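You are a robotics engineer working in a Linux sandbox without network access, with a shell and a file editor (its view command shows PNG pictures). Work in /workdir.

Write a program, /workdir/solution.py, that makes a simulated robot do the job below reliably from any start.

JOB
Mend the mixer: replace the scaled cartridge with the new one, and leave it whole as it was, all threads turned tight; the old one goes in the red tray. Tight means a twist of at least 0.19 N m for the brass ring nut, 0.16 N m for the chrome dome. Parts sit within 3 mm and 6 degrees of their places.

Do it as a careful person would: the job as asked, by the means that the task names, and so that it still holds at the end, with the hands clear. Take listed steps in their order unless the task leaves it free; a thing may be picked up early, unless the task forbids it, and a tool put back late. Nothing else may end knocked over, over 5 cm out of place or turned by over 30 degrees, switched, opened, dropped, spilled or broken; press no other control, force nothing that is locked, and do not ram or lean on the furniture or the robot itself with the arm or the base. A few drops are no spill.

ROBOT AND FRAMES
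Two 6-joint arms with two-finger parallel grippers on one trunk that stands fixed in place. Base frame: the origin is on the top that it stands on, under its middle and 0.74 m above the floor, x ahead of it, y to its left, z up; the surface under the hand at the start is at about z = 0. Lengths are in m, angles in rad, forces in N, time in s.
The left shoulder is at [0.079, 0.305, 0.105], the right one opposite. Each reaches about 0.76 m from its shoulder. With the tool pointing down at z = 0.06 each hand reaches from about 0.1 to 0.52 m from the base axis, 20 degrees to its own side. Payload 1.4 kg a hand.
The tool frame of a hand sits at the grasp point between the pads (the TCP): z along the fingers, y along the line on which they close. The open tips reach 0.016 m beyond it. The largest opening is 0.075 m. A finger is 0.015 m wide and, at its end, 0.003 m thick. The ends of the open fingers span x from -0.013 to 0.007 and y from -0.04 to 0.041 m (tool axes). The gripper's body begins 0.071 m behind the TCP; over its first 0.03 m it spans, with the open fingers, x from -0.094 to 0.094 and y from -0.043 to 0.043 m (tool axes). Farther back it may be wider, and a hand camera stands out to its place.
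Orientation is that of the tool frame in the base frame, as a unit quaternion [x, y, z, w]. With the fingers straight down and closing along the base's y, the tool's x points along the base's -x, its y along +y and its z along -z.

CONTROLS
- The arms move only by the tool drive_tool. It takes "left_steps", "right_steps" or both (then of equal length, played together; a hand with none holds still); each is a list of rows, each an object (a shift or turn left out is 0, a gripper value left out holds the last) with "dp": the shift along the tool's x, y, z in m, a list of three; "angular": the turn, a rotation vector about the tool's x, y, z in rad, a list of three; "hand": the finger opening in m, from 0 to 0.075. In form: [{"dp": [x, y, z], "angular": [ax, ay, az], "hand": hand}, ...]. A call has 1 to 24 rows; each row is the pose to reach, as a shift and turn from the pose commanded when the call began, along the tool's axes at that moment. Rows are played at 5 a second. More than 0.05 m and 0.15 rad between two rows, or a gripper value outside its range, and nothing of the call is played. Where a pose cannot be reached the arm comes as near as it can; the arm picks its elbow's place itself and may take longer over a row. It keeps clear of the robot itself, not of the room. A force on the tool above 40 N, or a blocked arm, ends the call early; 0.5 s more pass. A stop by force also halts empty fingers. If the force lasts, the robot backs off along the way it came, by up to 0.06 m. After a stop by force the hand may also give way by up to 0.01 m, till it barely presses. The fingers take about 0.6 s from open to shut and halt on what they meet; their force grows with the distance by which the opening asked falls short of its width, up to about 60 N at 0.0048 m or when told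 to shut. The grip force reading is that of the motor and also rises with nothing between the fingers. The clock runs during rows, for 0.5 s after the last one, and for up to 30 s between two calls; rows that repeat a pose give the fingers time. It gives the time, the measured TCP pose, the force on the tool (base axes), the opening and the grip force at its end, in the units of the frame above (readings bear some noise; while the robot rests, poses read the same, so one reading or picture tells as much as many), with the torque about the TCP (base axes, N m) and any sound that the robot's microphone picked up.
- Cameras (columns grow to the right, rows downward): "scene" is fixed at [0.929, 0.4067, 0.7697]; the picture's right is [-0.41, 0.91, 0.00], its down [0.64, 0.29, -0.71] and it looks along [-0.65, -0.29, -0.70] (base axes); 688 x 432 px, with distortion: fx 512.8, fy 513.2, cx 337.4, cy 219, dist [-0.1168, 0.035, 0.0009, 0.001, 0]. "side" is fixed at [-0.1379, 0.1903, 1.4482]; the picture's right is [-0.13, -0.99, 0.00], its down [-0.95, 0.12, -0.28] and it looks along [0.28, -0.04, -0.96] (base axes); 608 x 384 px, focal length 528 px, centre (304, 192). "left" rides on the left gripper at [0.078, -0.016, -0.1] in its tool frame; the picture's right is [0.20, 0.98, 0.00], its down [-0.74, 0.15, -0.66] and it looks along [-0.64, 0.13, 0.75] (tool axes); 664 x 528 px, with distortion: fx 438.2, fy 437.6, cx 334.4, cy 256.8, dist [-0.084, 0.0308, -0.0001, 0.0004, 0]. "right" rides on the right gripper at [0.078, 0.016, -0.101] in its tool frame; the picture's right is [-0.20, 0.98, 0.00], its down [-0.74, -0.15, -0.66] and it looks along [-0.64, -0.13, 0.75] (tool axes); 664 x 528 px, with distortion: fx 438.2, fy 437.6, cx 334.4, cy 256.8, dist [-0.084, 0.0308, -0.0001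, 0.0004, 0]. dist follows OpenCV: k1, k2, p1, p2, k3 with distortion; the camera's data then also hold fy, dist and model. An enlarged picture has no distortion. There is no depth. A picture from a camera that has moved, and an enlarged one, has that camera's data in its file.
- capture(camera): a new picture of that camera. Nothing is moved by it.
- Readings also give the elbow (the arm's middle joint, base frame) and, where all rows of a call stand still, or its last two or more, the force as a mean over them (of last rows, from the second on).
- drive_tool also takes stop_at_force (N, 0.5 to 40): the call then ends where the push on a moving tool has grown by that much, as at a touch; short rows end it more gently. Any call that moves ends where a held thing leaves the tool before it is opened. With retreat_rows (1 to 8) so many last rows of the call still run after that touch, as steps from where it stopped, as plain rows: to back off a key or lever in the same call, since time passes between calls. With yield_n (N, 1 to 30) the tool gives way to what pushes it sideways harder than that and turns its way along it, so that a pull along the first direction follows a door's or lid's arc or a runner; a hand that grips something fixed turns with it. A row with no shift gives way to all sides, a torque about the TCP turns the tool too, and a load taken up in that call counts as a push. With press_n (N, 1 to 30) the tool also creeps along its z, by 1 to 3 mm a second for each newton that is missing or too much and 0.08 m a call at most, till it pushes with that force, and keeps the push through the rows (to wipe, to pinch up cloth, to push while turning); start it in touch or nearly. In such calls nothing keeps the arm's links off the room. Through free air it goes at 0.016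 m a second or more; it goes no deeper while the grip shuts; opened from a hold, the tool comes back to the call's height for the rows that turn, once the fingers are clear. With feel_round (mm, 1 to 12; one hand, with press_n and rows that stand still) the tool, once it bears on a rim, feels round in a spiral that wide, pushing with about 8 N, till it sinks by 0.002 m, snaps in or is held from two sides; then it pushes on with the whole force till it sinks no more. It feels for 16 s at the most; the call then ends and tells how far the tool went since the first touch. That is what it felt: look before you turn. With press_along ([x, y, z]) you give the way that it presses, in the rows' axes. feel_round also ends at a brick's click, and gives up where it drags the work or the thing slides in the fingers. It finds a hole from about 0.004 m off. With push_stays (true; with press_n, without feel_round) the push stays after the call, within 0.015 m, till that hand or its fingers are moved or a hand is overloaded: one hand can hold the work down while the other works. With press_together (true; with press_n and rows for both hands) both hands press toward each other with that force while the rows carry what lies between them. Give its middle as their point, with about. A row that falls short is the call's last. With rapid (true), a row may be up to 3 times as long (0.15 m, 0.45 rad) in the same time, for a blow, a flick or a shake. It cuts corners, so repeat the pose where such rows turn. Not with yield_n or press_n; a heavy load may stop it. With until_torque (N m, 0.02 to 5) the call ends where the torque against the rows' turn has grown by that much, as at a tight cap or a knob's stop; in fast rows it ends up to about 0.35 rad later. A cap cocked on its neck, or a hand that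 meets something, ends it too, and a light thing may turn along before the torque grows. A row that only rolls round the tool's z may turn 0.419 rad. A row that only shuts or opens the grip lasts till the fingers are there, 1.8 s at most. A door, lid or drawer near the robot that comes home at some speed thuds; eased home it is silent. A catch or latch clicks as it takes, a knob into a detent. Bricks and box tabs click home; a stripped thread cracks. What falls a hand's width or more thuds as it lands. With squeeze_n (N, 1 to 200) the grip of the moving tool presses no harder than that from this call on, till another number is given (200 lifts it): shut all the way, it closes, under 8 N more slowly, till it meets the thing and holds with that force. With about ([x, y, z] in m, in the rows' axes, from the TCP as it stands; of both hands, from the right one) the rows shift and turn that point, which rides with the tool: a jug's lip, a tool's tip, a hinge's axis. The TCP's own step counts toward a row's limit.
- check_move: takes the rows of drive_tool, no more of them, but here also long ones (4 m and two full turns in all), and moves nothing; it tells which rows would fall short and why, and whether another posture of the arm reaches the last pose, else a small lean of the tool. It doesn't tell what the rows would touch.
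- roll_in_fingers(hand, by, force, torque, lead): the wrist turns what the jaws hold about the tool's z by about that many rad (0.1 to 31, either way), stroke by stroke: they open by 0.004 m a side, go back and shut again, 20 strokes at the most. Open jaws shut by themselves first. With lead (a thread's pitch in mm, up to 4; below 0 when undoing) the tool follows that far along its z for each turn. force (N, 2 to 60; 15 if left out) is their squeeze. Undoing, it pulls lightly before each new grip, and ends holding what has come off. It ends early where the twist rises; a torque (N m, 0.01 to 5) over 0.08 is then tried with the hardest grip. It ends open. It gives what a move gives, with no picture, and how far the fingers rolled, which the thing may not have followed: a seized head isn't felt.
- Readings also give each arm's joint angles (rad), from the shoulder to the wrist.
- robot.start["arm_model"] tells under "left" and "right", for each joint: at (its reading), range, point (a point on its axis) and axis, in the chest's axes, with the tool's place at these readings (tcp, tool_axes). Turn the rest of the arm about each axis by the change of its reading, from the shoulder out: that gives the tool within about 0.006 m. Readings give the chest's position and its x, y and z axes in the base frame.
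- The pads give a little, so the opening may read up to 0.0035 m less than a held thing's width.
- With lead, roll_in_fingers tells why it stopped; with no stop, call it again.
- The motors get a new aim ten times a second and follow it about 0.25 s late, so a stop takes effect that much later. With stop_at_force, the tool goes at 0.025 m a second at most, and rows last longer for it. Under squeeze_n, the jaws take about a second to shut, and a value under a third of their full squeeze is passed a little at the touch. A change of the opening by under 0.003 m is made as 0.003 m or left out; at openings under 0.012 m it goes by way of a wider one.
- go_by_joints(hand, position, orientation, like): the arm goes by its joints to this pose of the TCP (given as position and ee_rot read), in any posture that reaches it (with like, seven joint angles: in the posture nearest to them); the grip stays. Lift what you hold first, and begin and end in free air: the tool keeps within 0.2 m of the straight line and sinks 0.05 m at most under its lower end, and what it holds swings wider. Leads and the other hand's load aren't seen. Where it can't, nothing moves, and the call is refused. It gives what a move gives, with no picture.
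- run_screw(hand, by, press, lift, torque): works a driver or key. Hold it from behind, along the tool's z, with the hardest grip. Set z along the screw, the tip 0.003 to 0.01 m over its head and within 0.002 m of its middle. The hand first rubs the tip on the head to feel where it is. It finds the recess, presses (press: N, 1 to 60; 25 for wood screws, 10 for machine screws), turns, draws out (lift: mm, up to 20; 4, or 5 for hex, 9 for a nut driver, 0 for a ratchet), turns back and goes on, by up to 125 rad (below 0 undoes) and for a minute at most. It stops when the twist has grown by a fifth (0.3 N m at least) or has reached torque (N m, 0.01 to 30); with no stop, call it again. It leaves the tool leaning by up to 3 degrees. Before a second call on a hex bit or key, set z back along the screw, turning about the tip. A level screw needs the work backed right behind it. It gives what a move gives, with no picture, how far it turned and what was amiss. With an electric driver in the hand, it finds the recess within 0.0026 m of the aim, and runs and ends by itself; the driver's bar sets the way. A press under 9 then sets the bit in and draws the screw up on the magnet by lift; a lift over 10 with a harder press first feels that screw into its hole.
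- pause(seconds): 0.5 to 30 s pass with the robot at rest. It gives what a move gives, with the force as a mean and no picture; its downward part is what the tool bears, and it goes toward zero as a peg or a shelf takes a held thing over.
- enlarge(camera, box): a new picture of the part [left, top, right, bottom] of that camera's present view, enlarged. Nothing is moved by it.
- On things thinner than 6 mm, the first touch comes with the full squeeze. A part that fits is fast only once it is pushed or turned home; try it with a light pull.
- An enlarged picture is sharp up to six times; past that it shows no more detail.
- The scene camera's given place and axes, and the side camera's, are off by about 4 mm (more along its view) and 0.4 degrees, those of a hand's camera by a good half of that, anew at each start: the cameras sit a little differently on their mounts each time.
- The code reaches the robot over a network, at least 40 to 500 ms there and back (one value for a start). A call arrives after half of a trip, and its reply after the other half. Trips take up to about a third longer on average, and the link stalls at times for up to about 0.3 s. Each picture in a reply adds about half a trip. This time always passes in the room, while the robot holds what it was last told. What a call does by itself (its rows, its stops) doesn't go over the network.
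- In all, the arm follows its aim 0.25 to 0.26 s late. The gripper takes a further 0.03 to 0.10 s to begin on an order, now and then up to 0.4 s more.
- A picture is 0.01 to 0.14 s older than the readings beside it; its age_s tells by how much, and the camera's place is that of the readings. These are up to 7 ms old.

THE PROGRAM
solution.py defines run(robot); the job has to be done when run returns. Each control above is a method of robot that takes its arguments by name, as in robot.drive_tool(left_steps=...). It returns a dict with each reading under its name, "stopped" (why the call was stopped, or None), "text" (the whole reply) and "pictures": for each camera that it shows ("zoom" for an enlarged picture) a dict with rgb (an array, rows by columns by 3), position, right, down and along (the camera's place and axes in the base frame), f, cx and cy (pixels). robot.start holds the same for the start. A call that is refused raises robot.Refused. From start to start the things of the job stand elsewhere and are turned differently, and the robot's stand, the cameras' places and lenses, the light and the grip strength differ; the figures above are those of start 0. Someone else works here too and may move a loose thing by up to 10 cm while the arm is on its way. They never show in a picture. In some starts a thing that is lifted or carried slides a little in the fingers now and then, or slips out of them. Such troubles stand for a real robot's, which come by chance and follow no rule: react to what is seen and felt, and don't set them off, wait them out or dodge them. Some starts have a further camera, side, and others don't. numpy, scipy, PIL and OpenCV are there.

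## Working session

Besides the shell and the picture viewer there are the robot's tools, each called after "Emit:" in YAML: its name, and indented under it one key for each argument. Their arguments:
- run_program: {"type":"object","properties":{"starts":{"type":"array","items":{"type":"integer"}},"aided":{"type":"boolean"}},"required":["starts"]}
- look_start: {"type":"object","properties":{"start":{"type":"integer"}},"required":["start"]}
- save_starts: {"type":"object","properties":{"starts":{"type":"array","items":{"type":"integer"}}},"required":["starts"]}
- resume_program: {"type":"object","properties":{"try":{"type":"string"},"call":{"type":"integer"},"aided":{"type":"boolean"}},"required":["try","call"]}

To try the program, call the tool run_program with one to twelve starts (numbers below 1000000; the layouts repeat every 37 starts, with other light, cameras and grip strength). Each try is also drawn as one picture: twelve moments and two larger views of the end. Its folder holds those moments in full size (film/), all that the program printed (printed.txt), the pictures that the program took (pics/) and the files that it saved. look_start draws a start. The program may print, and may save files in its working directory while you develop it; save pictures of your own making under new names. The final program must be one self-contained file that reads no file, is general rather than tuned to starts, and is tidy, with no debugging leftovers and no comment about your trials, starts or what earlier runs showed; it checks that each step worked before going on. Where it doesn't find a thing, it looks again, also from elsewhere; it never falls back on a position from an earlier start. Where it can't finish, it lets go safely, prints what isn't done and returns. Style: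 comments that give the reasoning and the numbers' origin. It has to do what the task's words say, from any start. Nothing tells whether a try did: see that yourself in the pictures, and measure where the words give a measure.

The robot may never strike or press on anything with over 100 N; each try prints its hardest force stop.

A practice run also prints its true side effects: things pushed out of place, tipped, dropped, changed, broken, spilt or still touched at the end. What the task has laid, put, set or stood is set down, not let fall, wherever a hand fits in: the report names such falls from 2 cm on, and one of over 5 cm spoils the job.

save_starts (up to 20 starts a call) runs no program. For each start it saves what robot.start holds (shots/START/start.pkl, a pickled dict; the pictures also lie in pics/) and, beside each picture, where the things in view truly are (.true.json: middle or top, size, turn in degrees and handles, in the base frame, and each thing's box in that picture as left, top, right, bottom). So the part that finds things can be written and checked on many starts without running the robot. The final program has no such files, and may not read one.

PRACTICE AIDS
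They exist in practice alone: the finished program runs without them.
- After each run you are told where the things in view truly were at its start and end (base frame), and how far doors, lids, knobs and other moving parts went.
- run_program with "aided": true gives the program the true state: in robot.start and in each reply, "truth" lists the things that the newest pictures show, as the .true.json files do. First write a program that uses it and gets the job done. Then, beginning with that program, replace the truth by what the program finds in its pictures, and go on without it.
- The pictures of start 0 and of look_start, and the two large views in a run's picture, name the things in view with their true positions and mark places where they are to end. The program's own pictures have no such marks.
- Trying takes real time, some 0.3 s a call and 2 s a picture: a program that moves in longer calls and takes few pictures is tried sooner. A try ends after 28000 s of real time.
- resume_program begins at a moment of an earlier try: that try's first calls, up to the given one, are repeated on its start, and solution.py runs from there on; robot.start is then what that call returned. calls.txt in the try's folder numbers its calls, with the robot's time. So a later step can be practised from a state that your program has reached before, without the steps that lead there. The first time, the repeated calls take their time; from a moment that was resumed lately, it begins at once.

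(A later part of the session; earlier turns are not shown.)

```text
                return q
            jacobian = np.r_[np.cross(axes, pose.p - points).T, axes.T]
            step = np.linalg.solve(jacobian.T @ jacobian + 1e-6 * np.eye(6), jacobian.T @ error)
            q += step * min(1.0, 0.5 / np.abs(step).max())
        return None

    def room(self, q):
        """How far each joint is from its nearer limit."""
        return np.minimum(q - self.limits[:, 0], self.limits[:, 1] - q)

    def weight(self, q):
        """Gravity torque on each joint.  Rough link masses (kg) do: the sag per N m is fitted."""
        pose, at, axes = self.forward(q)
        centres = np.array([(at[1] + at[2]) / 2, (at[2] + at[3]) / 2, (at[3] + at[4]) / 2,
                            at[5], pose([-0.045, 0, -0.09])])
        loads = np.outer([1.4, 1.0, 0.5, 0.4, 0.8], -9.81 * UP)
        moments = np.cross(centres[None] - at[:, None], loads[None])
        return (np.einsum('jk,jlk->jl', axes, moments) * np.triu(np.ones((6, 5)), -1)).sum(1)


class Arm:
    """One arm, moved in true poses: each is turned into readings through the error model.

    The model (`errors`) holds each joint's offset, sag per N m and play, a shift and turn of
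    the hand on the wrist, the height and tilt of the arm's foot, and a stretch of the space.
    """
    OFFSET, SAG, PLAY = slice(0, 6), slice(6, 12), slice(12, 18)
    HAND_SHIFT, HAND_TURN, FOOT, STRETCH = slice(18, 21), slice(21, 24), slice(24, 27), slice(27, 36)
< truncated lines 362-373 >
...se that the next rows count from

    def locate(self, read, angles):
        q = self.kin.inverse(read, angles)
        self.read, self.q = read, angles if q is None else q

    def take(self, reply):
        side = self.side
        axes = Rotation.from_quat(reply[side + '_ee_rot']).as_matrix()
        self.locate(Pose(reply[side + '_position'], axes),
                    np.array(reply[side + '_joint angles'])[self.kin.moving])
        self.width = reply[side + '_width']
        self.force = np.array(reply.get(side + '_mean force', reply[side + '_ft_force']))
        self.torque = np.array(reply[side + '_wrist_torque'])
        self.stopped = reply.get('stopped')
        self.heard += str(reply.get('heard') or '')

    def frames(self):
        """The foot's and the hand's errors as poses, and the stretch as a matrix."""
        height, roll, pitch = self.errors[self.FOOT]
        return (Pose(height * UP, turn([roll, pitch, 0])),
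                Pose(self.errors[self.HAND_SHIFT], turn(self.errors[self.HAND_TURN])),
                np.eye(3) + self.errors[self.STRETCH].reshape(3, 3))

    def loads(self, q):
        """What offset, sag and play are multiplied by; a tenth of a N m takes up the play."""
        weight = self.kin.weight(q)
        return np.array([np.ones(6), weight, np.tanh(weight / 0.1)])

    def bend(self, q):
        return (self.errors[:18].reshape(3, 6) * self.loads(q)).sum(0)

    def pose_at(self, q):
        foot, hand, stretch = self.frames()
        pose = foot @ self.kin.forward(q + self.bend(q))[0] @ hand
        return Pose(self.kin.tool.p + stretch @ (pose.p - self.kin.tool.p), pose.R)

    def twists(self, q):
        """How the hand moves with each of the errors: (shift at the origin, turn), one a row."""
        tool, points, axes = self.kin.forward(q + self.bend(q))
        joints = np.c_[np.cross(points, axes), axes]
        return np.r_[(self.loads(q)[:, :, None] * joints).reshape(18, 6),
                     np.c_[tool.R.T, np.zeros((3, 3))],
                     np.c_[np.cross(tool.p, tool.R.T), tool.R.T],
                     np.eye(6)[2:5],
                     np.kron(np.eye(6)[:3], (tool.p - self.kin.tool.p)[:, None])]

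    @property
    def pose(self):
        """Where the tool truly is."""
        return self.pose_at(self.q)

    @property
    def goal(self):
        """Where the tool is told to be; it differs from `pose` while the hand presses."""
        return self.pose_at(self.kin.inverse(self.aim, self.q))

    def joints_for(self, pose, seed=None):
        """Readings at which the tool truly has this pose, limits aside."""
        foot, hand, stretch = self.frames()
        pose = Pose(self.kin.tool.p + np.linalg.solve(stretch, pose.p - self.kin.tool.p), pose.R)
        bent = self.kin.inverse(foot.inv() @ pose @ hand.inv(),
                                self.kin.home if seed is None else seed)
        if bent is None:
            return None
        return bent - self.bend(bent - self.bend(bent - self.errors[self.OFFSET]))

    def reaches(self, pose, spare=0.02):
        q = self.joints_for(pose)
        return q is not None and self.kin.room(q).min() > spare

    def bearing(self, point):
        """Direction from the shoulder to a point."""
        away = point - self.kin.points[0]
        return math.atan2(away[1], away[0])

    def leaned(self, pose):
        """The pose, leaned outward about the TCP just as far as the wrist needs."""
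        across = np.cross(heading(self.bearing(pose.p)), UP)
        q = None
        for _ in range(12):
            q = self.joints_for(pose, q)
            short = 0.1 if q is None else 0.03 - self.kin.room(q)[self.PITCH]
            if short < 0.002:
                break
            pose = pose.turned(across * min(0.6 * short, 0.15))
        return pose

    def play(self, joints, hand=None, **options):
        """Drive through these readings, one row each; False if the robot stopped on the way."""
        if any(q is None or self.kin.room(q).min() < -0.005 for q in joints):
            raise GiveUp('a move is out of reach')
        poses = [self.kin.forward(q)[0] for q in joints]
        for first in range(0, len(poses), 24):
            rows = []
            for pose in poses[first:first + 24]:
                step = self.aim.inv() @ pose
                rows.append({'dp': step.p.tolist(), 'angular': rotvec(step.R).tolist()})
                if hand is not None:
                    rows[-1]['hand'] = float(hand)
            self.take(self.robot.drive_tool(**{self.side + '_steps': rows}, **options))
            self.aim = self.read if self.stopped else pose
            if self.stopped:
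                return False
        return True

    def follow(self, path, pace=ROW, rest=1, **options):
        """Drive along path(0..1), a curve of true poses, in rows no longer than `pace`."""
        probes = [path(share) for share in np.linspace(0, 1, 9)]
        longest = np.max([a.offset(b) for a, b in zip(probes, probes[1:])], axis=0)
        count = max(1, math.ceil(8 * (longest / pace).max() - 0.01))
        joints = [self.q]
        for i in range(count):
            joints.append(self.joints_for(path((i + 1) / count), joints[-1]))
        return self.play(joints[1:] + joints[-1:] * rest, **options)

    def push(self, goal, step=2 * MM, rest=2, **options):
        """A slow straight move that may end in contact; the soft joints then do the pressing."""
        start = self.goal
        return self.follow(lambda share: start.toward(goal, share), (step, 0.03), rest, **options)

    def arrived(self, unhindered):
        """After a move through free air, count on from the measured pose, so errors don't add."""
        if not unhindered:
            raise GiveUp('the hand met something on its way')
        self.aim = self.read

    def move(self, goal, step=0.03, **options):
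        """A straight move through free air, leaning where the wrist needs it."""
        start, goal = self.goal, self.leaned(goal)
        self.arrived(self.follow(lambda share: self.leaned(start.toward(goal, share)),
                                 (step, 0.1), **options))

    def settle(self, goal, within=0.6 * MM):
        """Move to a pose and make up for the joints' friction, which leaves the tool short."""
        goal = self.leaned(goal)
        for _ in range(4):
            self.move(goal, step=0.01)
            distance, angle = self.pose.offset(goal)
            if distance < within and angle < 0.012:
                break

    def swing(self, q):
        """Go to a posture by the joints, the fingers lifted so as not to dip on the way."""
        start = self.kin.inverse(self.aim, self.q)
        floor = min(self.pose.p[2], self.pose_at(q).p[2], 0.23) - 2 * MM
        for lift in np.arange(0, 1, 0.1):
            def path(share):
                bow = np.eye(6)[self.PITCH] * lift * math.sin(math.pi * share)
                return self.pose_at(start + share * (q - start) - bow)
            if all(path(share).p[2] > floor for share in np.linspace(0, 1, 13)):
                break
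        self.arrived(self.follow(path, (0.035, 0.12), rest=2))

    def fingers(self, width, squeeze=200):
        """Open or shut the fingers where the hand is; returns the opening reached."""
        rows = [{'hand': float(width)}] * 4
        self.take(self.robot.drive_tool(**{self.side + '_steps': rows}, squeeze_n=squeeze))
        if self.stopped:
            self.aim = self.read
        return self.width

    def look(self, at=None, radius=0.0):
        """A picture from the hand camera: all of it, or enlarged round a ball at that place."""
        if at is None:
            picture = self.robot.capture(camera=self.side)['pictures'][self.side]
        else:
            reply = self.robot.enlarge(camera=self.side, box=self.window(at, radius))
            picture = reply['pictures']['zoom']
        # The arm may have crept on since its last reading; the picture's own pose tells.
        self.locate(camera_pose(picture) @ self.given_mount.inv(), self.q)
        return View(picture, self)

    def window(self, at, radius):
        lens = self.robot.start['pictures'][self.side]
        size = np.array(lens['rgb'].shape[1::-1])
        x, y, depth = (self.pose @ self.mount).inv()(at)
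        depth = max(depth, 0.05)
        half = np.clip(lens['f'] * radius / depth / size[1], 0.1, 0.5) * size
        middle = np.array([lens['cx'], lens['cy']]) + lens['f'] * np.array([x, y]) / depth
        middle = np.clip(middle, half, size - half)
        return [int(round(v)) for v in np.r_[middle - half, middle + half]]


# ---------------------------------------------------------------------------- pictures

def camera_pose(picture):
    axes = np.array([picture['right'], picture['down'], picture['along']]).T
    return Pose(picture['position'], turn(rotvec(axes)))


class View:
    """A picture from the hand camera, with the state of the arm that took it."""

    def __init__(self, picture, arm):
        self.rgb = np.asarray(picture['rgb'])
        self.size = np.array(self.rgb.shape[1::-1])
        self.focal = np.array([picture['f'], picture.get('fy', picture['f'])], float)
        self.centre = np.array([picture['cx'], picture['cy']], float)
        self.distortion = np.array(picture.get('dist', np.zeros(5)), float)
        self.arm, self.q, self.width = arm, arm.q, arm.width
        self.tool, self.slack = arm.pose, np.zeros(6)
        self.hand = hand_shape(round(arm.width / MM))

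    @property
    def camera(self):
        return self.tool @ self.arm.mount

    def smooth(self, sigma=0.8):
        return cv2.GaussianBlur((self.rgb / self.arm.white).astype(np.float32), (0, 0), sigma)

    @cached_property
    def off_green(self):
        """Zero on the board, lit or shaded (red 0.8, blue 0.98 of green); higher elsewhere."""
        return self.smooth() @ np.float32([1.25, -2.0, 1.02])

    @cached_property
    def tones(self):
        """The picture on a scale on which shaded edges count nearly as much as lit ones."""
        return np.log(self.smooth() + 25)

    @cached_property
    def grain(self):
        """At each pixel the edge's direction, as cosine and sine of twice its angle.

        The length is near 1 on any clear edge, so strong edges don't outvote faint ones.
        """
        gx, gy = (cv2.Sobel(self.tones, -1, dx, 1 - dx, scale=1 / 8) for dx in (1, 0))
        xx, yy, xy = (gx * gx).sum(2), (gy * gy).sum(2), (gx * gy).sum(2)
        return np.dstack([xx - yy, 2 * xy]) / (xx + yy + np.float32(0.04 ** 2))[..., None]

    @cached_property
    def colours(self):
        """Masks by hue.  As log(G/R), log(B/G) the board measures 0.23, -0.02, the table 0, 0,
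        the plate 0.08, 0.08, the tray -0.8, -0.1, a cartridge 0.7, 0.5 and brass -0.2, -0.5."""
        red, green, blue = np.log(self.smooth(1.5) + 4).transpose(2, 0, 1)
        a, b = green - red, blue - green
        masks = {'green': (a - b > 0.13) & (a > 0.11) & (a < 0.38) & (b < 0.1) & (b > -0.18),
                 'red': (a < -0.4) & (b > 0.5 * a),
                 'blue': (a > 0.25) & (b > 0.22),
                 'brass': (a < -0.03) & (a > -0.5) & (b < -0.25)}
        return {name: cv2.medianBlur(mask.astype(np.uint8), 5) for name, mask in masks.items()}

    def project(self, points):
        local = self.camera.inv()(points)
        flat = local[..., :2] / np.maximum(local[..., 2:], 1e-3)
        x, y = flat[..., 0], flat[..., 1]
        k1, k2, p1, p2 = self.distortion[:4]
        r2 = np.minimum(x * x + y * y, 2.0)
        radial = 1 + k1 * r2 + k2 * r2 * r2
        bent = np.stack([x * radial + 2 * p1 * x * y + p2 * (r2 + 2 * x * x),
                         y * radial + 2 * p2 * x * y + p1 * (r2 + 2 * y * y)], -1)
        return self.centre + self.focal * bent

    def rays(self, pixels):
        matrix = np.diag([*self.focal, 1.0])
        matrix[:2, 2] = self.centre
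        flat = cv2.undistortPoints(np.asarray(pixels, float).reshape(-1, 1, 2), matrix,
                                   self.distortion).reshape(-1, 2)
        return np.c_[flat, np.ones(len(flat))] @ self.camera.R.T

    def on_level(self, pixels, z):
        rays, eye = self.rays(pixels), self.camera.p
        return eye + rays * ((z - eye[2]) / np.minimum(rays[:, 2], -0.05))[:, None]

    def sample(self, image, pixels):
        """Interpolated values of an image at any array of pixels."""
        flat = pixels.reshape(-1, 2).astype(np.float32)
        padded = np.r_[flat, np.zeros((512 - len(flat) % 512, 2), np.float32)]
        values = cv2.remap(image, padded.reshape(-1, 512, 2), None, cv2.INTER_LINEAR,
                           borderMode=cv2.BORDER_REPLICATE)
        return values.reshape(-1, *image.shape[2:])[:len(flat)].reshape(
            pixels.shape[:-1] + image.shape[2:])

    def framed(self, pixels, margin=3):
        return ((pixels > margin) & (pixels < self.size - 1 - margin)).all(-1)

    def sees(self, points, margin=3, clear=1.5 * MM):
        """Which points are in the picture, and not behind the hand itself."""
        seen = self.framed(self.project(points), margin) & (self.camera.inv()(points)[:, 2] > 0.03)
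        return seen & ~self.hand.hides(self.arm.mount.p, self.tool.inv()(points), clear)

    def across(self, points, tangents):
        """Pixels of edge points, and the edges' unit normals in the picture."""
        pixels = self.project(points)
        along = unit(self.project(points + 0.2 * MM * unit(tangents)) - pixels)
        return pixels, np.stack([along[..., 1], -along[..., 0]], -1)

    def slopes(self, points, normals):
        """How far each pixel moves along its normal, per m that its point moves."""
        moved = self.project(points[:, None] + 0.1 * MM * np.eye(3))
        return np.einsum('nik,nk->ni', moved - self.project(points)[:, None], normals) / (0.1 * MM)

    def profiles(self, image, pixels, normals, reach, breadth=2):
        """The image's rise per pixel across each edge, at steps of half a pixel."""
        steps = np.arange(-reach - 1, reach + 1.01, 0.5)
        along = np.stack([-normals[:, 1], normals[:, 0]], -1)
        grid = (pixels[:, None, None] + steps[:, None, None] * normals[:, None, None]
                + np.arange(-breadth, breadth + 1)[:, None] * along[:, None, None])
        values = self.sample(image, grid).mean(2)
        return steps[1:-1], values[:, 2:] - values[:, :-2]


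def best_peaks(steps, rises, merit):
    """For each profile the peak of highest merit: its place, to a part of a pixel, and height."""
    peaks = (rises[:, 1:-1] >= rises[:, 2:]) & (rises[:, 1:-1] >= rises[:, :-2])
    index = np.argmax(peaks * merit[:, 1:-1], 1) + 1
    rows = np.arange(len(index))
    before, top, after = (rises[rows, index + i] for i in (-1, 0, 1))
    between = 0.25 * np.clip((before - after) / np.minimum(before - 2 * top + after, -1e-6), -1, 1)
    return steps[index] + between, top * peaks[rows, index - 1]
```

```bash
cd /workdir && cat src/p2_views.py src/p3_calib.py
```

```text
# ---------------------------------------------------------------------------- where to look from

def postures(arm, toward, count, seed):
    """Random postures (as joint readings) with the hand over the table in a given direction."""
    rng = np.random.default_rng(seed)
    kin = arm.kin
    middle = np.array([kin.home[0] + arm.bearing(kin.tool.p) - toward, 0.0, 1.7, 1.25, math.pi / 2, 0.0])
    spread = np.array([0.7, 0.7, 0.6, 0.25, 0.7, 1.95])
    return [q for q in middle + spread * rng.uniform(-1, 1, (count, 6)) if kin.room(q).min() > 0.03]


def foresee(arm, joints, points, allowed, margin=25):
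    """The postures whose tool pose is allowed, and which of the points each would show."""
    view = View(arm.robot.start['pictures'][arm.side], arm)
    kept, shown = [], []
    for q in joints:
        view.tool = arm.pose_at(q)
        if allowed(view.tool):
            steep = unit(view.camera.p - points)[:, 2] > 0.55
            kept.append(q)
            shown.append(view.sees(points, margin, 3 * MM) & steep)
    return np.array(kept).reshape(-1, 6), np.array(shown).reshape(-1, len(points))


def covering(joints, shown, count):
    """A few postures that between them show as many of the points as they can."""
    worth, chosen = np.ones(shown.shape[1]), []
    for _ in range(min(count, len(joints))):
        best = np.argmax(shown @ worth)
        chosen.append(joints[best])
        worth[shown[best]] *= 0.2
    return chosen


def spread_out(joints, count):
    """Postures as unlike each other as possible; the roll counts less, for it varies most."""
    scaled = joints * [1, 1, 1, 2, 1, 0.4]
    apart, chosen = np.linalg.norm(scaled - scaled.mean(0), axis=1), []
    for _ in range(min(count, len(joints))):
        best = np.argmax(apart)
        distance = np.linalg.norm(scaled - scaled[best], axis=1)
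        apart = np.minimum(apart, distance) if chosen else distance
        chosen.append(joints[best])
    return chosen


def tour(start, joints):
    """The postures in an order that makes for short moves."""
    left, order = list(joints), []
    while left:
        start = left.pop(int(np.argmin([np.linalg.norm(q - start) for q in left])))
        order.append(start)
    return order


# ---------------------------------------------------------------------------- calibration

def robust_weights(residuals, scale):
    """Cauchy weights: a residual of several times the scale hardly counts."""
    return 1 / (1 + (residuals / scale) ** 2) / scale ** 2


def fit_mount(arm, views):
    """Find where the camera truly sits on the hand, from the outline of the open fingers.

    The fingers stay put in all pictures while the background changes, so the mean picture
    shows them dark on an even ground.
    """
    view = copy.copy(views[0])
    view.tool, arm.mount = Pose(), arm.given_mount
    light = np.mean([np.log(v.smooth().mean(2) + 10) for v in views], 0)
    points, tangents = [], []
    for side in (-1, 1):
        for line, sense in ((FINGER_OUTER, 1), (FINGER_INNER, -1)):
            p, t = along_lines((line + [0, view.width / 2, 0]) * [1, side, 1], 2.5 * MM)
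            points.append(p)
            tangents.append(t * side * sense)
    points, tangents = np.concatenate(points), np.concatenate(tangents)
    normals = view.across(points, tangents)[1]
    steps = np.arange(-8, 8.1) * MM
    shifts = grid(steps, steps, 1.5 * steps[::2]) @ arm.mount.R.T
    pixels = view.project(points + shifts[:, None])
    contrast = view.sample(light, pixels + 3 * normals) - view.sample(light, pixels - 3 * normals)
    shift = shifts[np.argmax(np.minimum(contrast, 0.4).mean(1))]
    for reach in (5, 3, 2, 2):
        pixels, normals = view.across(points + shift, tangents)
        steps, rises = view.profiles(light, pixels, normals, reach)
        offsets, heights = best_peaks(steps, rises, rises)
        slopes = view.slopes(points + shift, normals)
        weighted = slopes.T * robust_weights(offsets, reach / 3) * (heights > 0.02)
        shift = shift + np.linalg.solve(weighted @ slopes + np.eye(3), weighted @ offsets)
    if np.median(np.abs(offsets)) > 1:
        raise GiveUp('the fingers are not seen clearly enough to calibrate the camera')
    arm.mount = arm.given_mount.shifted(-shift)
    # The fingers are a neutral grey, which tells the colour of the light.
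    faces = view.project(grid([6.5 * MM], [-1, 1], np.arange(-45, -20) * MM)
                         * [1, view.width / 2 + 5 * MM, 1] + shift)
    grey = np.sum([v.sample(v.rgb, faces).mean(0) for v in views], 0)
    arm.white = grey / grey.mean()


class Plan:
    """The table seen from above, as a map of cells, from some pictures."""
    CELL = 4 * MM

    def __init__(self, views, middle, reach, level):
        steps = np.arange(-reach, reach, self.CELL)
        self.cells = grid(middle[0] + steps, middle[1] + steps, [level])
        self.views, self.shape = views, (len(steps), len(steps))
        self.seen = np.array([view.sees(self.cells) for view in views])

    def share(self, colour):
        """In what share of the pictures that show a cell it has this colour."""
        hits = [view.sample(view.colours[colour], view.project(self.cells)) for view in self.views]
        return (hits * self.seen).sum(0) / np.maximum(self.seen.sum(0), 1)

    def rectangle(self, evidence, size):
        """Pose of the rectangle that covers the most evidence, and that sum over its area."""
        evidence = (evidence * self.seen.any(0)).reshape(self.shape).astype(np.float32)
        half = math.ceil(math.hypot(*size) / 2 / self.CELL)
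        steps = np.arange(-half, half + 1) * self.CELL
        best = None, -1.0
        for yaw in np.radians(np.arange(0, 180, 2)):
            inset = np.array(size) / 2 - np.abs(grid(steps, steps) @ turn(yaw * UP)[:2, :2])
            kernel = np.clip(inset.min(1) / self.CELL + 0.5, 0, 1).reshape(len(steps), -1)
            sums = cv2.filter2D(evidence, -1, kernel / kernel.sum(), borderType=cv2.BORDER_CONSTANT)
            if sums.max() > best[1]:
                best = standing(self.cells[sums.argmax()] * [1, 1, 0], yaw), sums.max()
        return best


class Landmark:
    """A flat rectangle of known size and height whose edges the arm is calibrated against."""

    def __init__(self, size, level, green_inside, pose):
        self.size, self.level, self.green_inside, self.pose = size, level, green_inside, pose
        corners = np.array([(1, 1, 0), (-1, 1, 0), (-1, -1, 0), (1, -1, 0)]) * [*size, 0] / 2
        self.points, tangents = along_lines(corners + level * UP, sum(size) / 90, closed=True)
        self.tangents = -tangents

    def covers(self, points, margin=0.0):
        return (np.abs(self.pose.inv()(points)[:, :2]) < np.array(self.size) / 2 + margin).all(1)

    def edges(self, view, reach, hidden):
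        """Outline points, their normals in the picture, and how far off the edge is found."""
        points = self.pose(self.points)
        shown = view.sees(points, -reach if reach > 15 else reach + 3, 0 if reach > 15 else 3 * MM)
        shown &= ~hidden(view.camera.p, points)
        pixels, normals = view.across(points[shown], self.tangents[shown] @ self.pose.R.T)
        if reach > 15:
            # Far from the fit, the board's edge is where the last green ends, going outward.
            steps, rises = view.profiles(-view.colours['green'].astype(np.float32), pixels, normals, reach, 1)
            offsets, heights = best_peaks(steps, rises, (rises > 0.3) * (steps + reach + 1))
            found = heights > 0.3
            found &= view.sees(view.on_level(pixels + (offsets + 4)[:, None] * normals, self.level), 5, 3 * MM)
        else:
            steps, rises = view.profiles(view.off_green, pixels, normals, reach, 3)
            if self.green_inside:
                # The wooden rim gives a second rise farther out: take the first clear one.
                merit = (rises > 0.45 * rises.max(1, keepdims=True)) * (reach + 1 - steps)
            else:
                rises = -rises
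                merit = rises
            offsets, heights = best_peaks(steps, rises, merit)
            found = heights > 2.0
        return points[shown][found], normals[found], offsets[found], shown.sum()


# What each of the arm's errors is expected to be at most, as a standard deviation.
ERROR_SPREAD = np.r_[np.radians([0.01, 3, 3, 3, 3, 3]), np.radians([0.001, 0.1, 0.3, 0.4, 0.8, 0.3]),
                     [0.003] * 6, [2 * MM] * 3, np.radians([0.3] * 3),
                     4 * MM, np.radians([0.5, 1.2]), [0.007] * 9]
SLACK = np.radians([0.08] * 6)


def calibrate(arm, views, landmarks, reaches, hidden):
    """Fit the arm's errors and the landmarks' places so that all pictures agree (Gauss-Newton).

    Each picture also gets a little slack of its own in each joint, for what the model lacks.
    """
    own = len(arm.errors)
    first_view = own + 3 * len(landmarks)
    spread = np.r_[ERROR_SPREAD, np.ones(first_view - own), np.tile(SLACK, len(views))]
    for reach in reaches:
        rows, misses, tried = [], [], 0
        for i, view in enumerate(views):
            twists = arm.twists(view.q + view.slack)
            for k, landmark in enumerate(landmarks):
                points, normals, offsets, count = landmark.edges(view, reach, hidden)
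                slopes = view.slopes(points, normals)
                row = np.zeros((len(points), len(spread)))
                row[:, :own] = -np.c_[slopes, np.cross(points, slopes)] @ twists.T
                row[:, own + 3 * k:][:, :3] = np.c_[slopes[:, :2], np.cross(points - landmark.pose.p, slopes)[:, 2]]
                row[:, first_view + 6 * i:][:, :6] = row[:, :6]
                rows.append(row)
                misses.append(offsets)
                tried += count
        rows, misses = np.concatenate(rows), np.concatenate(misses)
        now = np.concatenate([arm.errors, np.zeros(first_view - own), *[v.slack for v in views]])
        step = np.zeros(len(spread))
        for scale in np.geomspace(reach / 2, max(reach / 12, 0.7), 6):
            # Neighbouring points share their errors, so each counts for a fraction only.
            weighted = rows.T * robust_weights(misses - rows @ step, scale) / 4
            step = np.linalg.solve(weighted @ rows + np.diag(spread ** -2), weighted @ misses - now / spread ** 2)
        arm.errors = arm.errors + step[:own]
        for landmark, (x, y, yaw) in zip(landmarks, step[own:first_view].reshape(-1, 3)):
            landmark.pose = landmark.pose.turned(yaw * UP).shifted([x, y, 0])
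        for view, slack in zip(views, step[first_view:].reshape(-1, 6)):
            view.slack = view.slack + slack
            view.tool = arm.pose_at(view.q + view.slack)
    return np.sum(np.abs(misses - rows @ step) < 1.0) / max(tried, 1)


BOARD_SIZE, BOARD_TOP = (0.5978, 0.2578), 10 * MM
PLATE_SIZE, PLATE_TOP = (0.16, 0.12), 22.7 * MM
```

```bash
cd /workdir && cat src/p4_parts.py dev/shapes.py dev/data.py dev/a6.py dev_common.py c1.py
```

```text
# ---------------------------------------------------------------------------- measuring parts

class Thing:
    """A shape at a place."""

    def __init__(self, name, shape, pose=None):
        self.name, self.shape, self.pose = name, shape, pose

    def hides(self, eye, points, grown=0.0):
        local = self.pose.inv()
        return self.shape.hides(local(eye), local(points), grown)


def expected_edges(view, shape, pose, others, spacing):
    """Points about `spacing` pixels apart on the edges that the shape would show there."""
    eye = view.camera.p
    points, vectors = shape.outline(pose.inv()(eye))
    points, vectors = pose(points), vectors @ pose.R.T
    lengths = np.linalg.norm(view.project(points + vectors / 2) - view.project(points - vectors / 2), axis=1)
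    reached = np.cumsum(lengths * view.framed(view.project(points)))
    marks = np.arange(spacing / 2, reached[-1], spacing)
    piece = np.searchsorted(reached, marks)
    vectors = vectors[piece]
    points = points[piece] + vectors * (0.5 - (reached[piece] - marks) / lengths[piece])[:, None]
    shown = view.sees(points, 5, 0.5 * MM)
    for other in others:
        shown &= ~other.hides(eye, points, -0.3 * MM)
    return points[shown], vectors[shown]


def agreement(view, field, points, tangents, shifts):
    """For each shift of the points: how many lie on edges that run their way (less those across)."""
    normals = view.across(points, tangents)[1]
    way = np.c_[normals[:, 0] ** 2 - normals[:, 1] ** 2, 2 * normals[:, 0] * normals[:, 1]]
    pixels = view.project(points + shifts[:, None])
    return ((view.sample(field, pixels) * way).sum(2) * view.framed(pixels)).sum(1)


def scan(views, shape, poses, shifts, step, others=()):
    """Try every pose with every shift; for each pose its score and best shift, best first."""
    scores, counts = np.zeros((len(poses), len(shifts))), np.zeros(len(poses))
    for view in views:
        per_m = view.focal[0] / np.linalg.norm(poses[0].p - view.camera.p)
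        field = cv2.GaussianBlur(view.grain, (0, 0), max(0.4 * step * per_m, 0.5))
        for i, pose in enumerate(poses):
            points, tangents = expected_edges(view, shape, pose, others, 3 * MM * per_m)
            scores[i] += agreement(view, field, points, tangents, shifts)
            counts[i] += len(points)
    scores /= counts[:, None] + 10
    return sorted(((row.max(), pose.shifted(shifts[row.argmax()])) for row, pose in zip(scores, poses)),
                  key=lambda entry: -entry[0])


def refine(views, shape, pose, spread, others=(), reaches=(2.5 * MM, 1.5 * MM, 0.8 * MM, 0.8 * MM)):
    """Pull a pose onto the nearest edges in the pictures (Gauss-Newton, robustly weighted).

    `spread` says how far it may go, as standard deviations of its shift and turn.  Returns
    the pose, and the share of its edges that the pictures bear out.
    """
    moved = np.zeros(6)
    for reach in reaches:
        rows, misses, scales, tried = [], [], [], 0
        for view in views:
            per_m = view.focal[0] / np.linalg.norm(pose.p - view.camera.p)
            points, tangents = expected_edges(view, shape, pose, others, max(3, 0.8 * MM * per_m))
            pixels, normals = view.across(points, tangents)
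            span = max(2, round(reach * per_m))
            steps, rises = view.profiles(view.tones, pixels, normals, span)
            rises = np.linalg.norm(rises, axis=2)
            offsets, heights = best_peaks(steps, rises, np.sqrt(rises) * np.exp(-(steps / span) ** 2))
            found = heights > 0.025
            slopes = view.slopes(points, normals)
            rows.append(np.c_[slopes, np.cross(points - pose.p, slopes)][found])
            misses.append(offsets[found])
            scales.append(np.full(found.sum(), max(0.6, span / 5)))
            tried += len(points)
        rows, misses, scales = map(np.concatenate, (rows, misses, scales))
        step = np.zeros(6)
        for widen in (3, 2, 1, 1):
            weighted = rows.T * robust_weights(misses - rows @ step, widen * scales) / 4
            step = np.linalg.solve(weighted @ rows + np.diag(spread ** -2), weighted @ misses - moved / spread ** 2)
        pose, moved = pose.turned(step[3:]).shifted(step[:3]), moved + step
    return pose, np.sum(np.abs(misses - rows @ step) < 1.5 * scales) / (tried + 20)
import numpy as np
def make(G):
    Shape,lathe,box=G['Shape'],G['lathe'],G['box']
    def cartridge(rb=17.5,c0=1.2,zs=35.5,rn=12,zn=54.5,rt=10.8,zt=57,h=4.4,ze=73,kw=2,kr=19.5,k0=4,k1=35):
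        return Shape(lathe((rb-c0,0),(rb,c0),(rb,zs)),lathe((rn,zs),(rn,zn),(rt,zt)),box((-h,h),(-h,h),(zt,ze)),box((-kw,kw),(16.5,kr),(k0,k1)))
    def lever(r0=20.5,z0=2,r1=21.5,z1=24,r2=22.5,z3=26,r3=12,z4=27,wa=11,wb=12.5,ta=26,tb=32,ba=17,bb=27,L=95,dy=3.2,dx=-1,dr=2,zd=27.2):
        return Shape(lathe((r0,0),(r1,z0),(r2,z1),(r3,z3),(3,z4)),np.r_[box((15,),(-wa,wa),(ba,ta)),box((L,),(-wb,wb),(bb,tb))],rings=[lathe((dr,zd),sides=16)+[dx,s*dy,0] for s in (-1,1)])
    def dome(r=23,z1=12,r2=19,z2=15,rh=14,z3=16.5):
        return Shape(lathe((r,0),(r,z1),(r2,z2),(rh,z3)),rings=[lathe((rh,z3))])
    def nut(rf=19.5,zf=6,r=17.9,z=18,rh=12.5):
        return Shape(lathe((rf,0),(rf,zf)),lathe((r,zf),(r,z)),rings=[lathe((rh,z))])
    def mixer(r=23,z=118,ri=20,sw=16,sl=116,sa0=48,sa1=70,sb0=72,sb1=85,rf=27,zf=27):
        return Shape(lathe((r,zf),(r,z)),lathe((rf,22.7),(rf,zf)),np.r_[box((15,),(-sw,sw),(sa0,sa1)),box((sl,),(-sw,sw),(sb0,sb1))],box((-80,80),(-60,60),(10,22.7)),rings=[lathe((ri,z))])
    return dict(cartridge=cartridge,lever=lever,dome=dome,nut=nut,mixer=mixer)
def overlay(G,v,items,zoom=None,size=400):
    import cv2
    P=[v.project(G['expected_edges'](v,sh,pose,oth,2.5)[0]) for sh,pose,oth in items]
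    allp=np.concatenate(P)
    if len(allp)<5: return np.zeros((size,size,3),np.uint8)
    lo,hi=allp.min(0),allp.max(0); c=(lo+hi)/2; k=size/((hi-lo).max()*1.15+10)
    M=np.array([[k,0,size/2-k*c[0]],[0,k,size/2-k*c[1]]])
    im=cv2.warpAffine(np.clip((v.rgb/v.arm.white/255)**0.8*255,0,255).astype(np.uint8),M,(size,size),flags=cv2.INTER_CUBIC)
    for p in P:
        for u in p[::1 if k>2 else 2]@M[:,:2].T+M[:,2]: cv2.circle(im,(int(u[0]*16),int(u[1]*16)),12,(255,0,255),-1,cv2.LINE_AA,4)
    return im
"""offline access to logged views"""
import pickle, sys, os, numpy as np, cv2, glob
np.set_printoptions(precision=3, suppress=True, linewidth=200)
def build(*names):
    G = {'__name__': 'sol'}
    for n in names:
        p = f'/workdir/src/{n}.py'
        exec(compile(open(p).read(), p, 'exec'), G)
    return G
class Stub:
    class Refused(Exception): pass
    def __init__(s, start): s.start = start
def load(run):
    D = pickle.load(open(f'/workdir/runs/{run}/log.pkl', 'rb'))
    for e in D['log']:
        e['pic']['rgb'] = cv2.imdecode(np.frombuffer(e['pic'].pop('png'), np.uint8), 1)
    return D
def view_of(G, arm, e):
    arm.q, arm.width = e['q'], e['width']
    return G['View'](e['pic'], arm)
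def sheet(images, cols, scale, name='/workdir/m.png'):
    ims = [cv2.resize(np.ascontiguousarray(i), None, fx=scale, fy=scale, interpolation=cv2.INTER_AREA if scale < 1 else cv2.INTER_LINEAR) for i in images]
    h = max(i.shape[0] for i in ims); w = max(i.shape[1] for i in ims)
    out = np.zeros((h * -(-len(ims) // cols), w * cols, 3), np.uint8)
    for k, i in enumerate(ims):
        if i.ndim == 2: i = np.dstack([i] * 3)
        out[h * (k // cols):h * (k // cols) + i.shape[0], w * (k % cols):w * (k % cols) + i.shape[1]] = i
    cv2.imwrite(name, out[..., ::-1])
from data import *
import time
G=build('p1_base','p2_views','p3_calib','p4_parts'); globals().update({k:v for k,v in G.items() if k!='__name__'})
ims=[]
none=lambda eye,p: np.zeros(len(p),bool)
def overlay(v,L):
    im=np.clip(v.rgb/v.arm.white,0,255).astype(np.uint8).copy()
    for l in L:
        for u in v.project(l.pose(l.points)):
            if abs(u).max()<2000: cv2.circle(im,tuple(int(round(c)) for c in u),2,(255,0,255),-1)
    return im
def cyl(r,z0,z1): return [(r*np.cos(a),r*np.sin(a),z) for a in np.arange(12)*np.pi/6 for z in (z0,z1)]
SOL=[Solid(cyl(0.026,0.025,0.168)),Solid(np.r_[box((0,),(-.018,.018),(0.04,0.075)),box((0.116,),(-.018,.018),(0.055,0.09))]),Solid(box((0,0.096),(-.014,.014),(0.145,0.17))),Solid(box((-.08,.08),(-.06,.06),(0.01,0.018)))]
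def fit(s,sel=None,verbose=True,GG=G):
    D=load(f'024_start{s}'); arm=Arm(Stub(D['start']),'left'); T={t['name']:t for e in D['log'] for t in e['truth']}
    V=[view_of(G,arm,e) for e in D['log']]
    fit_mount(arm,V[:4]); t0=time.time()
    plan=Plan(V[:4],arm.kin.points[0]+[0.25,-0.1,0],0.6,BOARD_TOP)
    pose,sc=plan.rectangle(1.1*plan.share('green')-0.1,BOARD_SIZE)
    board=Landmark(BOARD_SIZE,BOARD_TOP,True,pose); p0=pose
    q=calibrate(arm,V[:4],[board],(150,150,80,40,20,8),none)
    U=V[:22] if sel is None else [V[i] for i in sel]
    for v in V: v.tool=arm.pose_at(v.q+v.slack)
    q1=calibrate(arm,U,[board],(100,50,20,8),none)
    plan=Plan(U,board.pose.p,0.35,BOARD_TOP)
    g=plan.share('green'); r=plan.share('red')
    pl,sc2=plan.rectangle(board.covers(plan.cells,-0.005)*np.clip(1-3*g-3*r,-1,1),PLATE_SIZE)
    if abs(wrap(pl.yaw-np.pi))>1.5: pl=pl.turned(np.pi*UP)
    plate=Landmark(PLATE_SIZE,PLATE_TOP,False,pl)
    def hidden(eye,p):
        I=plate.pose.inv(); return np.any([so.hides(I(eye),I(p),0.002) for so in SOL],0)
    q2=calibrate(arm,U,[board,plate],(14,8,4,3,2.5),hidden)
    def rel(p,yaw): 
        d=np.array(p[:2])-arm.kin.points[0][:2]; return np.r_[np.hypot(*d)*1e3,np.degrees(np.arctan2(d[1],d[0])),np.degrees(wrap(yaw-np.arctan2(d[1],d[0]),np.pi))]
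    tm=rel(T['chrome dome']['centre'],np.radians(T['basin mixer']['yaw']))
    if verbose:
        print(s,np.array([sc,q,q1,sc2,q2]),'board',rel(board.pose.p,board.pose.yaw)-rel(T['tap board']['centre'],np.pi/2),'plate0',rel(pl.p,pl.yaw)-tm,'plate',rel(plate.pose.p,plate.pose.yaw)-tm,round(time.time()-t0,1))
        e=arm.errors; print('    off',np.degrees(e[:6]),'sag',np.degrees(e[6:12]),'hand',e[18:21]*1e3,np.degrees(e[21:24]),'foot',round(e[24]*1e3,1),np.degrees(e[25:27]),'slack',np.degrees(np.std([v.slack for v in U],0)))
    for v in V:
        if v not in U: v.tool=arm.pose_at(v.q)
    return arm,V,board,plate,hidden
if __name__=='__main__':
    np.set_printoptions(precision=2)
    for s in (0,3,9,20,27,32,7,33):
        arm,V,board,plate,hidden=fit(s)
        ims+=[overlay(v,[board,plate]) for v in (V[23],V[30])]
    sheet(ims,4,0.55)

import pickle, time
np.set_printoptions(precision=3, suppress=True, linewidth=200)
LOG = []
def log_view(arm, reply, picture, tag):
    pic = {k: v for k, v in picture.items() if k != 'rgb'}
    pic['png'] = cv2.imencode('.png', np.ascontiguousarray(picture['rgb']))[1].tobytes()
    LOG.append(dict(pic=pic, q=arm.q, width=arm.width, tag=tag, truth=reply.get('truth'), errors=arm.errors.copy(), mount=(arm.mount.p, arm.mount.R), force=arm.force, t=reply.get('t')))
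def save_log(robot, **more):
    S = dict(robot.start); S['pictures'] = {k: v for k, v in S['pictures'].items() if k == 'left'}
    pickle.dump(dict(start=S, log=LOG, **more), open('log.pkl', 'wb'))
def run(robot):
    arm = Arm(robot, 'left')
    t = [t for t in robot.start['truth'] if t['name'] == 'chrome dome']
    M = np.array([0.335, 0.195, 0]) if robot.start['left_position'][0] > 0.35 else np.array([0.382, 0.247, 0])
    mixer = standing(M, math.pi if M[0] < 0.35 else math.radians(161))
    errs = []
    def snap(tag):
        r = robot.capture(camera='left'); arm.locate(camera_pose(r['pictures']['left']) @ arm.given_mount.inv(), arm.q); log_view(arm, r, r['pictures']['left'], tag)
    def go(q):
        arm.swing(q); want = arm.pose_at(q); errs.append(np.r_[(arm.pose.p - want.p) * 1e3, np.degrees(rotvec(arm.pose.R @ want.R.T))])
    try:
        arm.move(arm.pose.raised(0.015)); arm.move(Pose([*arm.pose.p[:2], 0.25], arm.pose.R))
        sh = arm.kin.points[0] * [1, 1, 0]
        grid = np.array([sh + r * heading(a) for r in np.arange(0.08, 0.45, 0.04) for a in np.arange(-1.3, 1.1, 0.03 / r)])
        J = sum((postures(arm, a, 1200, 1) for a in (-0.8, 0, 0.7)), [])
        J, S = foresee(arm, J, grid, lambda T: 0.25 < T.p[2] < 0.4 and 0.14 < gap(T.p, sh) < 0.28)
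        ch = covering(J, S, 4); print(len(J), S.any(0).mean(), np.array(ch))
        for q in tour(arm.q, ch): go(q); snap('over')
        pts = mixer(np.r_[box((-0.08, 0.08), (-0.06, 0.06), (0.022,)), [[0, 0, 0.163]]])
        J, S = foresee(arm, postures(arm, arm.bearing(M), 9000, 2), pts, lambda T: 0.215 < T.p[2] < 0.3 and 0.14 < gap(T.p, sh) < gap(M, sh) + 0.03, 12)
        J = J[S.sum(1) >= 4]; print(len(J))
        for q in tour(arm.q, spread_out(J, 18)): go(q); snap('high')
        b = arm.bearing(M)
        for off, yaws in (((-0.05, -0.15), (1.2, 0.4, -1.2)), ((-0.09, 0.17), (-1.2, -0.3, 1.2))):
            P = M + [*off, 0]
            arm.swing(arm.joints_for(arm.leaned(pointing_down(P + 0.21 * UP, yaws[0]))))
            for k, yaw in enumerate(yaws):
                arm.move(pointing_down(P + (0.15, 0.13, 0.15)[k] * UP, yaw), rest=2); snap('low')
            arm.move(pointing_down(P + 0.22 * UP, yaw))
        for yaw in (1.2, 0.3, -0.9, -1.8):
            arm.swing(arm.joints_for(arm.leaned(pointing_down(M + 0.205 * UP, yaw)))); snap('above')
    finally:
        errs = np.array(errs); print('track mean', errs.mean(0), 'sd', errs.std(0), 'max', abs(errs).max(0))
        save_log(robot)
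```

```bash
cd /workdir && sed -n 255,285p src/p1_base.py; cat mock.py; ls runs old; cat runs/025_start7/printed.txt | head; head -c 1500 shots/3/pics/*left.true.json 2>/dev/null; ls shots/3 shots/3/pics
```

```text
    def inverse(self, goal, seed):
        """Joint angles near the seed that give this pose, limits aside; None if there are none."""
        q = np.array(seed, float)
        for _ in range(30):
            pose, points, axes = self.forward(q)
            error = np.r_[goal.p - pose.p, rotvec(goal.R @ pose.R.T)]
            if np.abs(error).max() < 1e-5:
                return q
            jacobian = np.r_[np.cross(axes, pose.p - points).T, axes.T]
            step = np.linalg.solve(jacobian.T @ jacobian + 1e-6 * np.eye(6), jacobian.T @ error)
            q += step * min(1.0, 0.5 / np.abs(step).max())
        return None

    def room(self, q):
        """How far each joint is from its nearer limit."""
        return np.minimum(q - self.limits[:, 0], self.limits[:, 1] - q)

    def weight(self, q):
        """Gravity torque on each joint.  Rough link masses (kg) do: the sag per N m is fitted."""
        pose, at, axes = self.forward(q)
        centres = np.array([(at[1] + at[2]) / 2, (at[2] + at[3]) / 2, (at[3] + at[4]) / 2,
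                            at[5], pose([-0.045, 0, -0.09])])
        loads = np.outer([1.4, 1.0, 0.5, 0.4, 0.8], -9.81 * UP)
        moments = np.cross(centres[None] - at[:, None], loads[None])
        return (np.einsum('jk,jlk->jl', axes, moments) * np.triu(np.ones((6, 5)), -1)).sum(1)


class Arm:
    """One arm, moved in true poses: each is turned into readings through the error model.

"""kinematic stand-in for the robot: checks row limits only"""
import pickle,sys,numpy as np
from scipy.spatial.transform import Rotation as Ro
class Mock:
    class Refused(Exception): pass
    def __init__(s,st,G):
        s.start=pickle.load(open(f'/workdir/shots/{st}/start.pkl','rb')); s.start['truth']=[]; s.G=G
        s.kin=G['Kinematics'](s.start,'left'); s.q=s.kin.home.copy(); s.T=s.kin.tool; s.w=0.075; s.n=0; s.rows=0
        s.mount=s.T.inv()@G['camera_pose'](s.start['pictures']['left'])
    def reply(s):
        q7=np.zeros(7); q7[s.kin.moving]=s.q
        return {'t':0,'stopped':None,'left_position':s.T.p,'left_ee_rot':Ro.from_matrix(s.T.R).as_quat(),'left_joint angles':q7,'left_width':s.w,'left_ft_force':[0,0,0],'left_wrist_torque':[0,0,0],'text':''}
    def drive_tool(s,left_steps,**kw):
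        G=s.G; prev=G['Pose'](); k=3 if kw.get('rapid') else 1; s.n+=1; s.rows+=len(left_steps)
        for r in left_steps:
            P=G['Pose'](r.get('dp',[0,0,0]),G['turn'](r.get('angular',[0,0,0]))); d,a=prev.offset(P)
            assert d<=0.05*k and a<=0.15*k,(d,a); prev=P; s.w=r.get('hand',s.w)
            s.q=s.kin.inverse(s.T@P,s.q)
        s.T=s.T@prev; return s.reply()
    def capture(s,camera):
        C=s.T@s.mount; p=dict(s.start['pictures']['left'],position=C.p,right=C.R[:,0],down=C.R[:,1],along=C.R[:,2]); return {'pictures':{'left':p}}
if __name__=='__main__':
    import os; src=open('/workdir/solution.py').read(); os.chdir('/tmp')
    for st in sys.argv[1:]:
        G={}; exec(compile(src,'solution.py','exec'),G); m=Mock(int(st),G); G['run'](m); print('calls',m.n,'rows',m.rows)
old:
ana1.py
ana2.py
ana3.py
ana4.py
cal12.pkl
cal13.pkl
cal14.pkl
e1.py
e10.py
e11.py
e12.py
e13.py
e14.py
e15.py
e16.py
e17.py
e2.py
e3.py
e4.py
e5.py
e6.py
e7.py
e8.py
e9.py
fing.py
fing2.py
kin.py
lib0.py
t.py

runs:
002_start1
004_start12
005_start12
006_start12
006_start13
006_start14
007_start12
008_start12
009_start12
010_start12
011_start12
012_start12
013_start12
014_start12
015_start12
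016_start12
017_start12
018_start12
019_start12
020_start12
021_start12
022_start12
023_start0
023_start3
024_start0
024_start20
024_start27
024_start3
024_start32
024_start33
024_start7
024_start9
025_start7
{"time_s": 0.0, "things": [{"name": "new cartridge", "centre": [0.137, 0.23, 0.017], "size": [0.035, 0.037, 0.073], "yaw": 85.0, "tilt": 90, "foot_top_z": [-0.008, 0.041]}, {"name": "chrome dome", "centre": [0.335, 0.195, 0.126], "size": [0.046, 0.046, 0.016], "yaw": -180.0, "tilt": 0, "foot_top_z": [0.118, 0.135]}, {"name": "tap lever", "centre": [0.299, 0.195, 0.152], "size": [0.118, 0.045, 0.032], "yaw": -180.0, "tilt": 0, "foot_top_z": [0.136, 0.168]}, {"name": "scrap", "top": [0.36, 0.345, 0.014], "size": [0.124, 0.094], "yaw": -90.0}, {"name": "red tray", "centre": [0.36, 0.345, 0.023], "size": [0.13, 0.1, 0.025], "yaw": -90.0, "tilt": 0, "foot_top_z": [0.01, 0.035], "box": [291, -23, 678, 193]}, {"name": "basin mixer", "centre": [0.317, 0.195, 0.064], "size": [0.196, 0.12, 0.108], "yaw": -180.0, "tilt": 0, "foot_top_z": [0.01, 0.118], "box": [-15, -23, 249, 144]}, {"name": "tap board", "centre": [0.32, 0.12, 0.005], "size": [0.6, 0.26, 0.01], "yaw": -90.0, "tilt": 0, "foot_top_z": [0.0, 0.01], "box": [-16, -20, 549, 234]}, {"name": "basin mixer leaflet", "centre": [0.593, -0.146, 0.133], "size": [0.42, 0.193, 0.265], "yaw": -95.0, "tilt": 0, "foot_top_z": [0.0, 0.265], "box": [-16, 326, -10, 345]}, {"name": "yellow t-shirt", "centre": [0.49, 0.532, 0.022], "corners": [[0.459, 0.638, 0.01], [0.374, 0.476, 0.005], [0.508, 0.421, 0.015], [0.585, 0.535, 0.017]], "top_z": 0.065, "own_corners": [[0.513, 0.481, 0.003], [0.484, 0.536, 0.002], [0.552, 0.564, 0.001], [0.375, 0.4shots/3:
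pics
start.pkl

shots/3/pics:
000_left.json
000_left.png
000_left.true.json
000_right.json
000_right.png
000_right.true.json
000_scene.json
000_scene.png
000_scene.true.json
000_side.json
000_side.png
000_side.true.json
```

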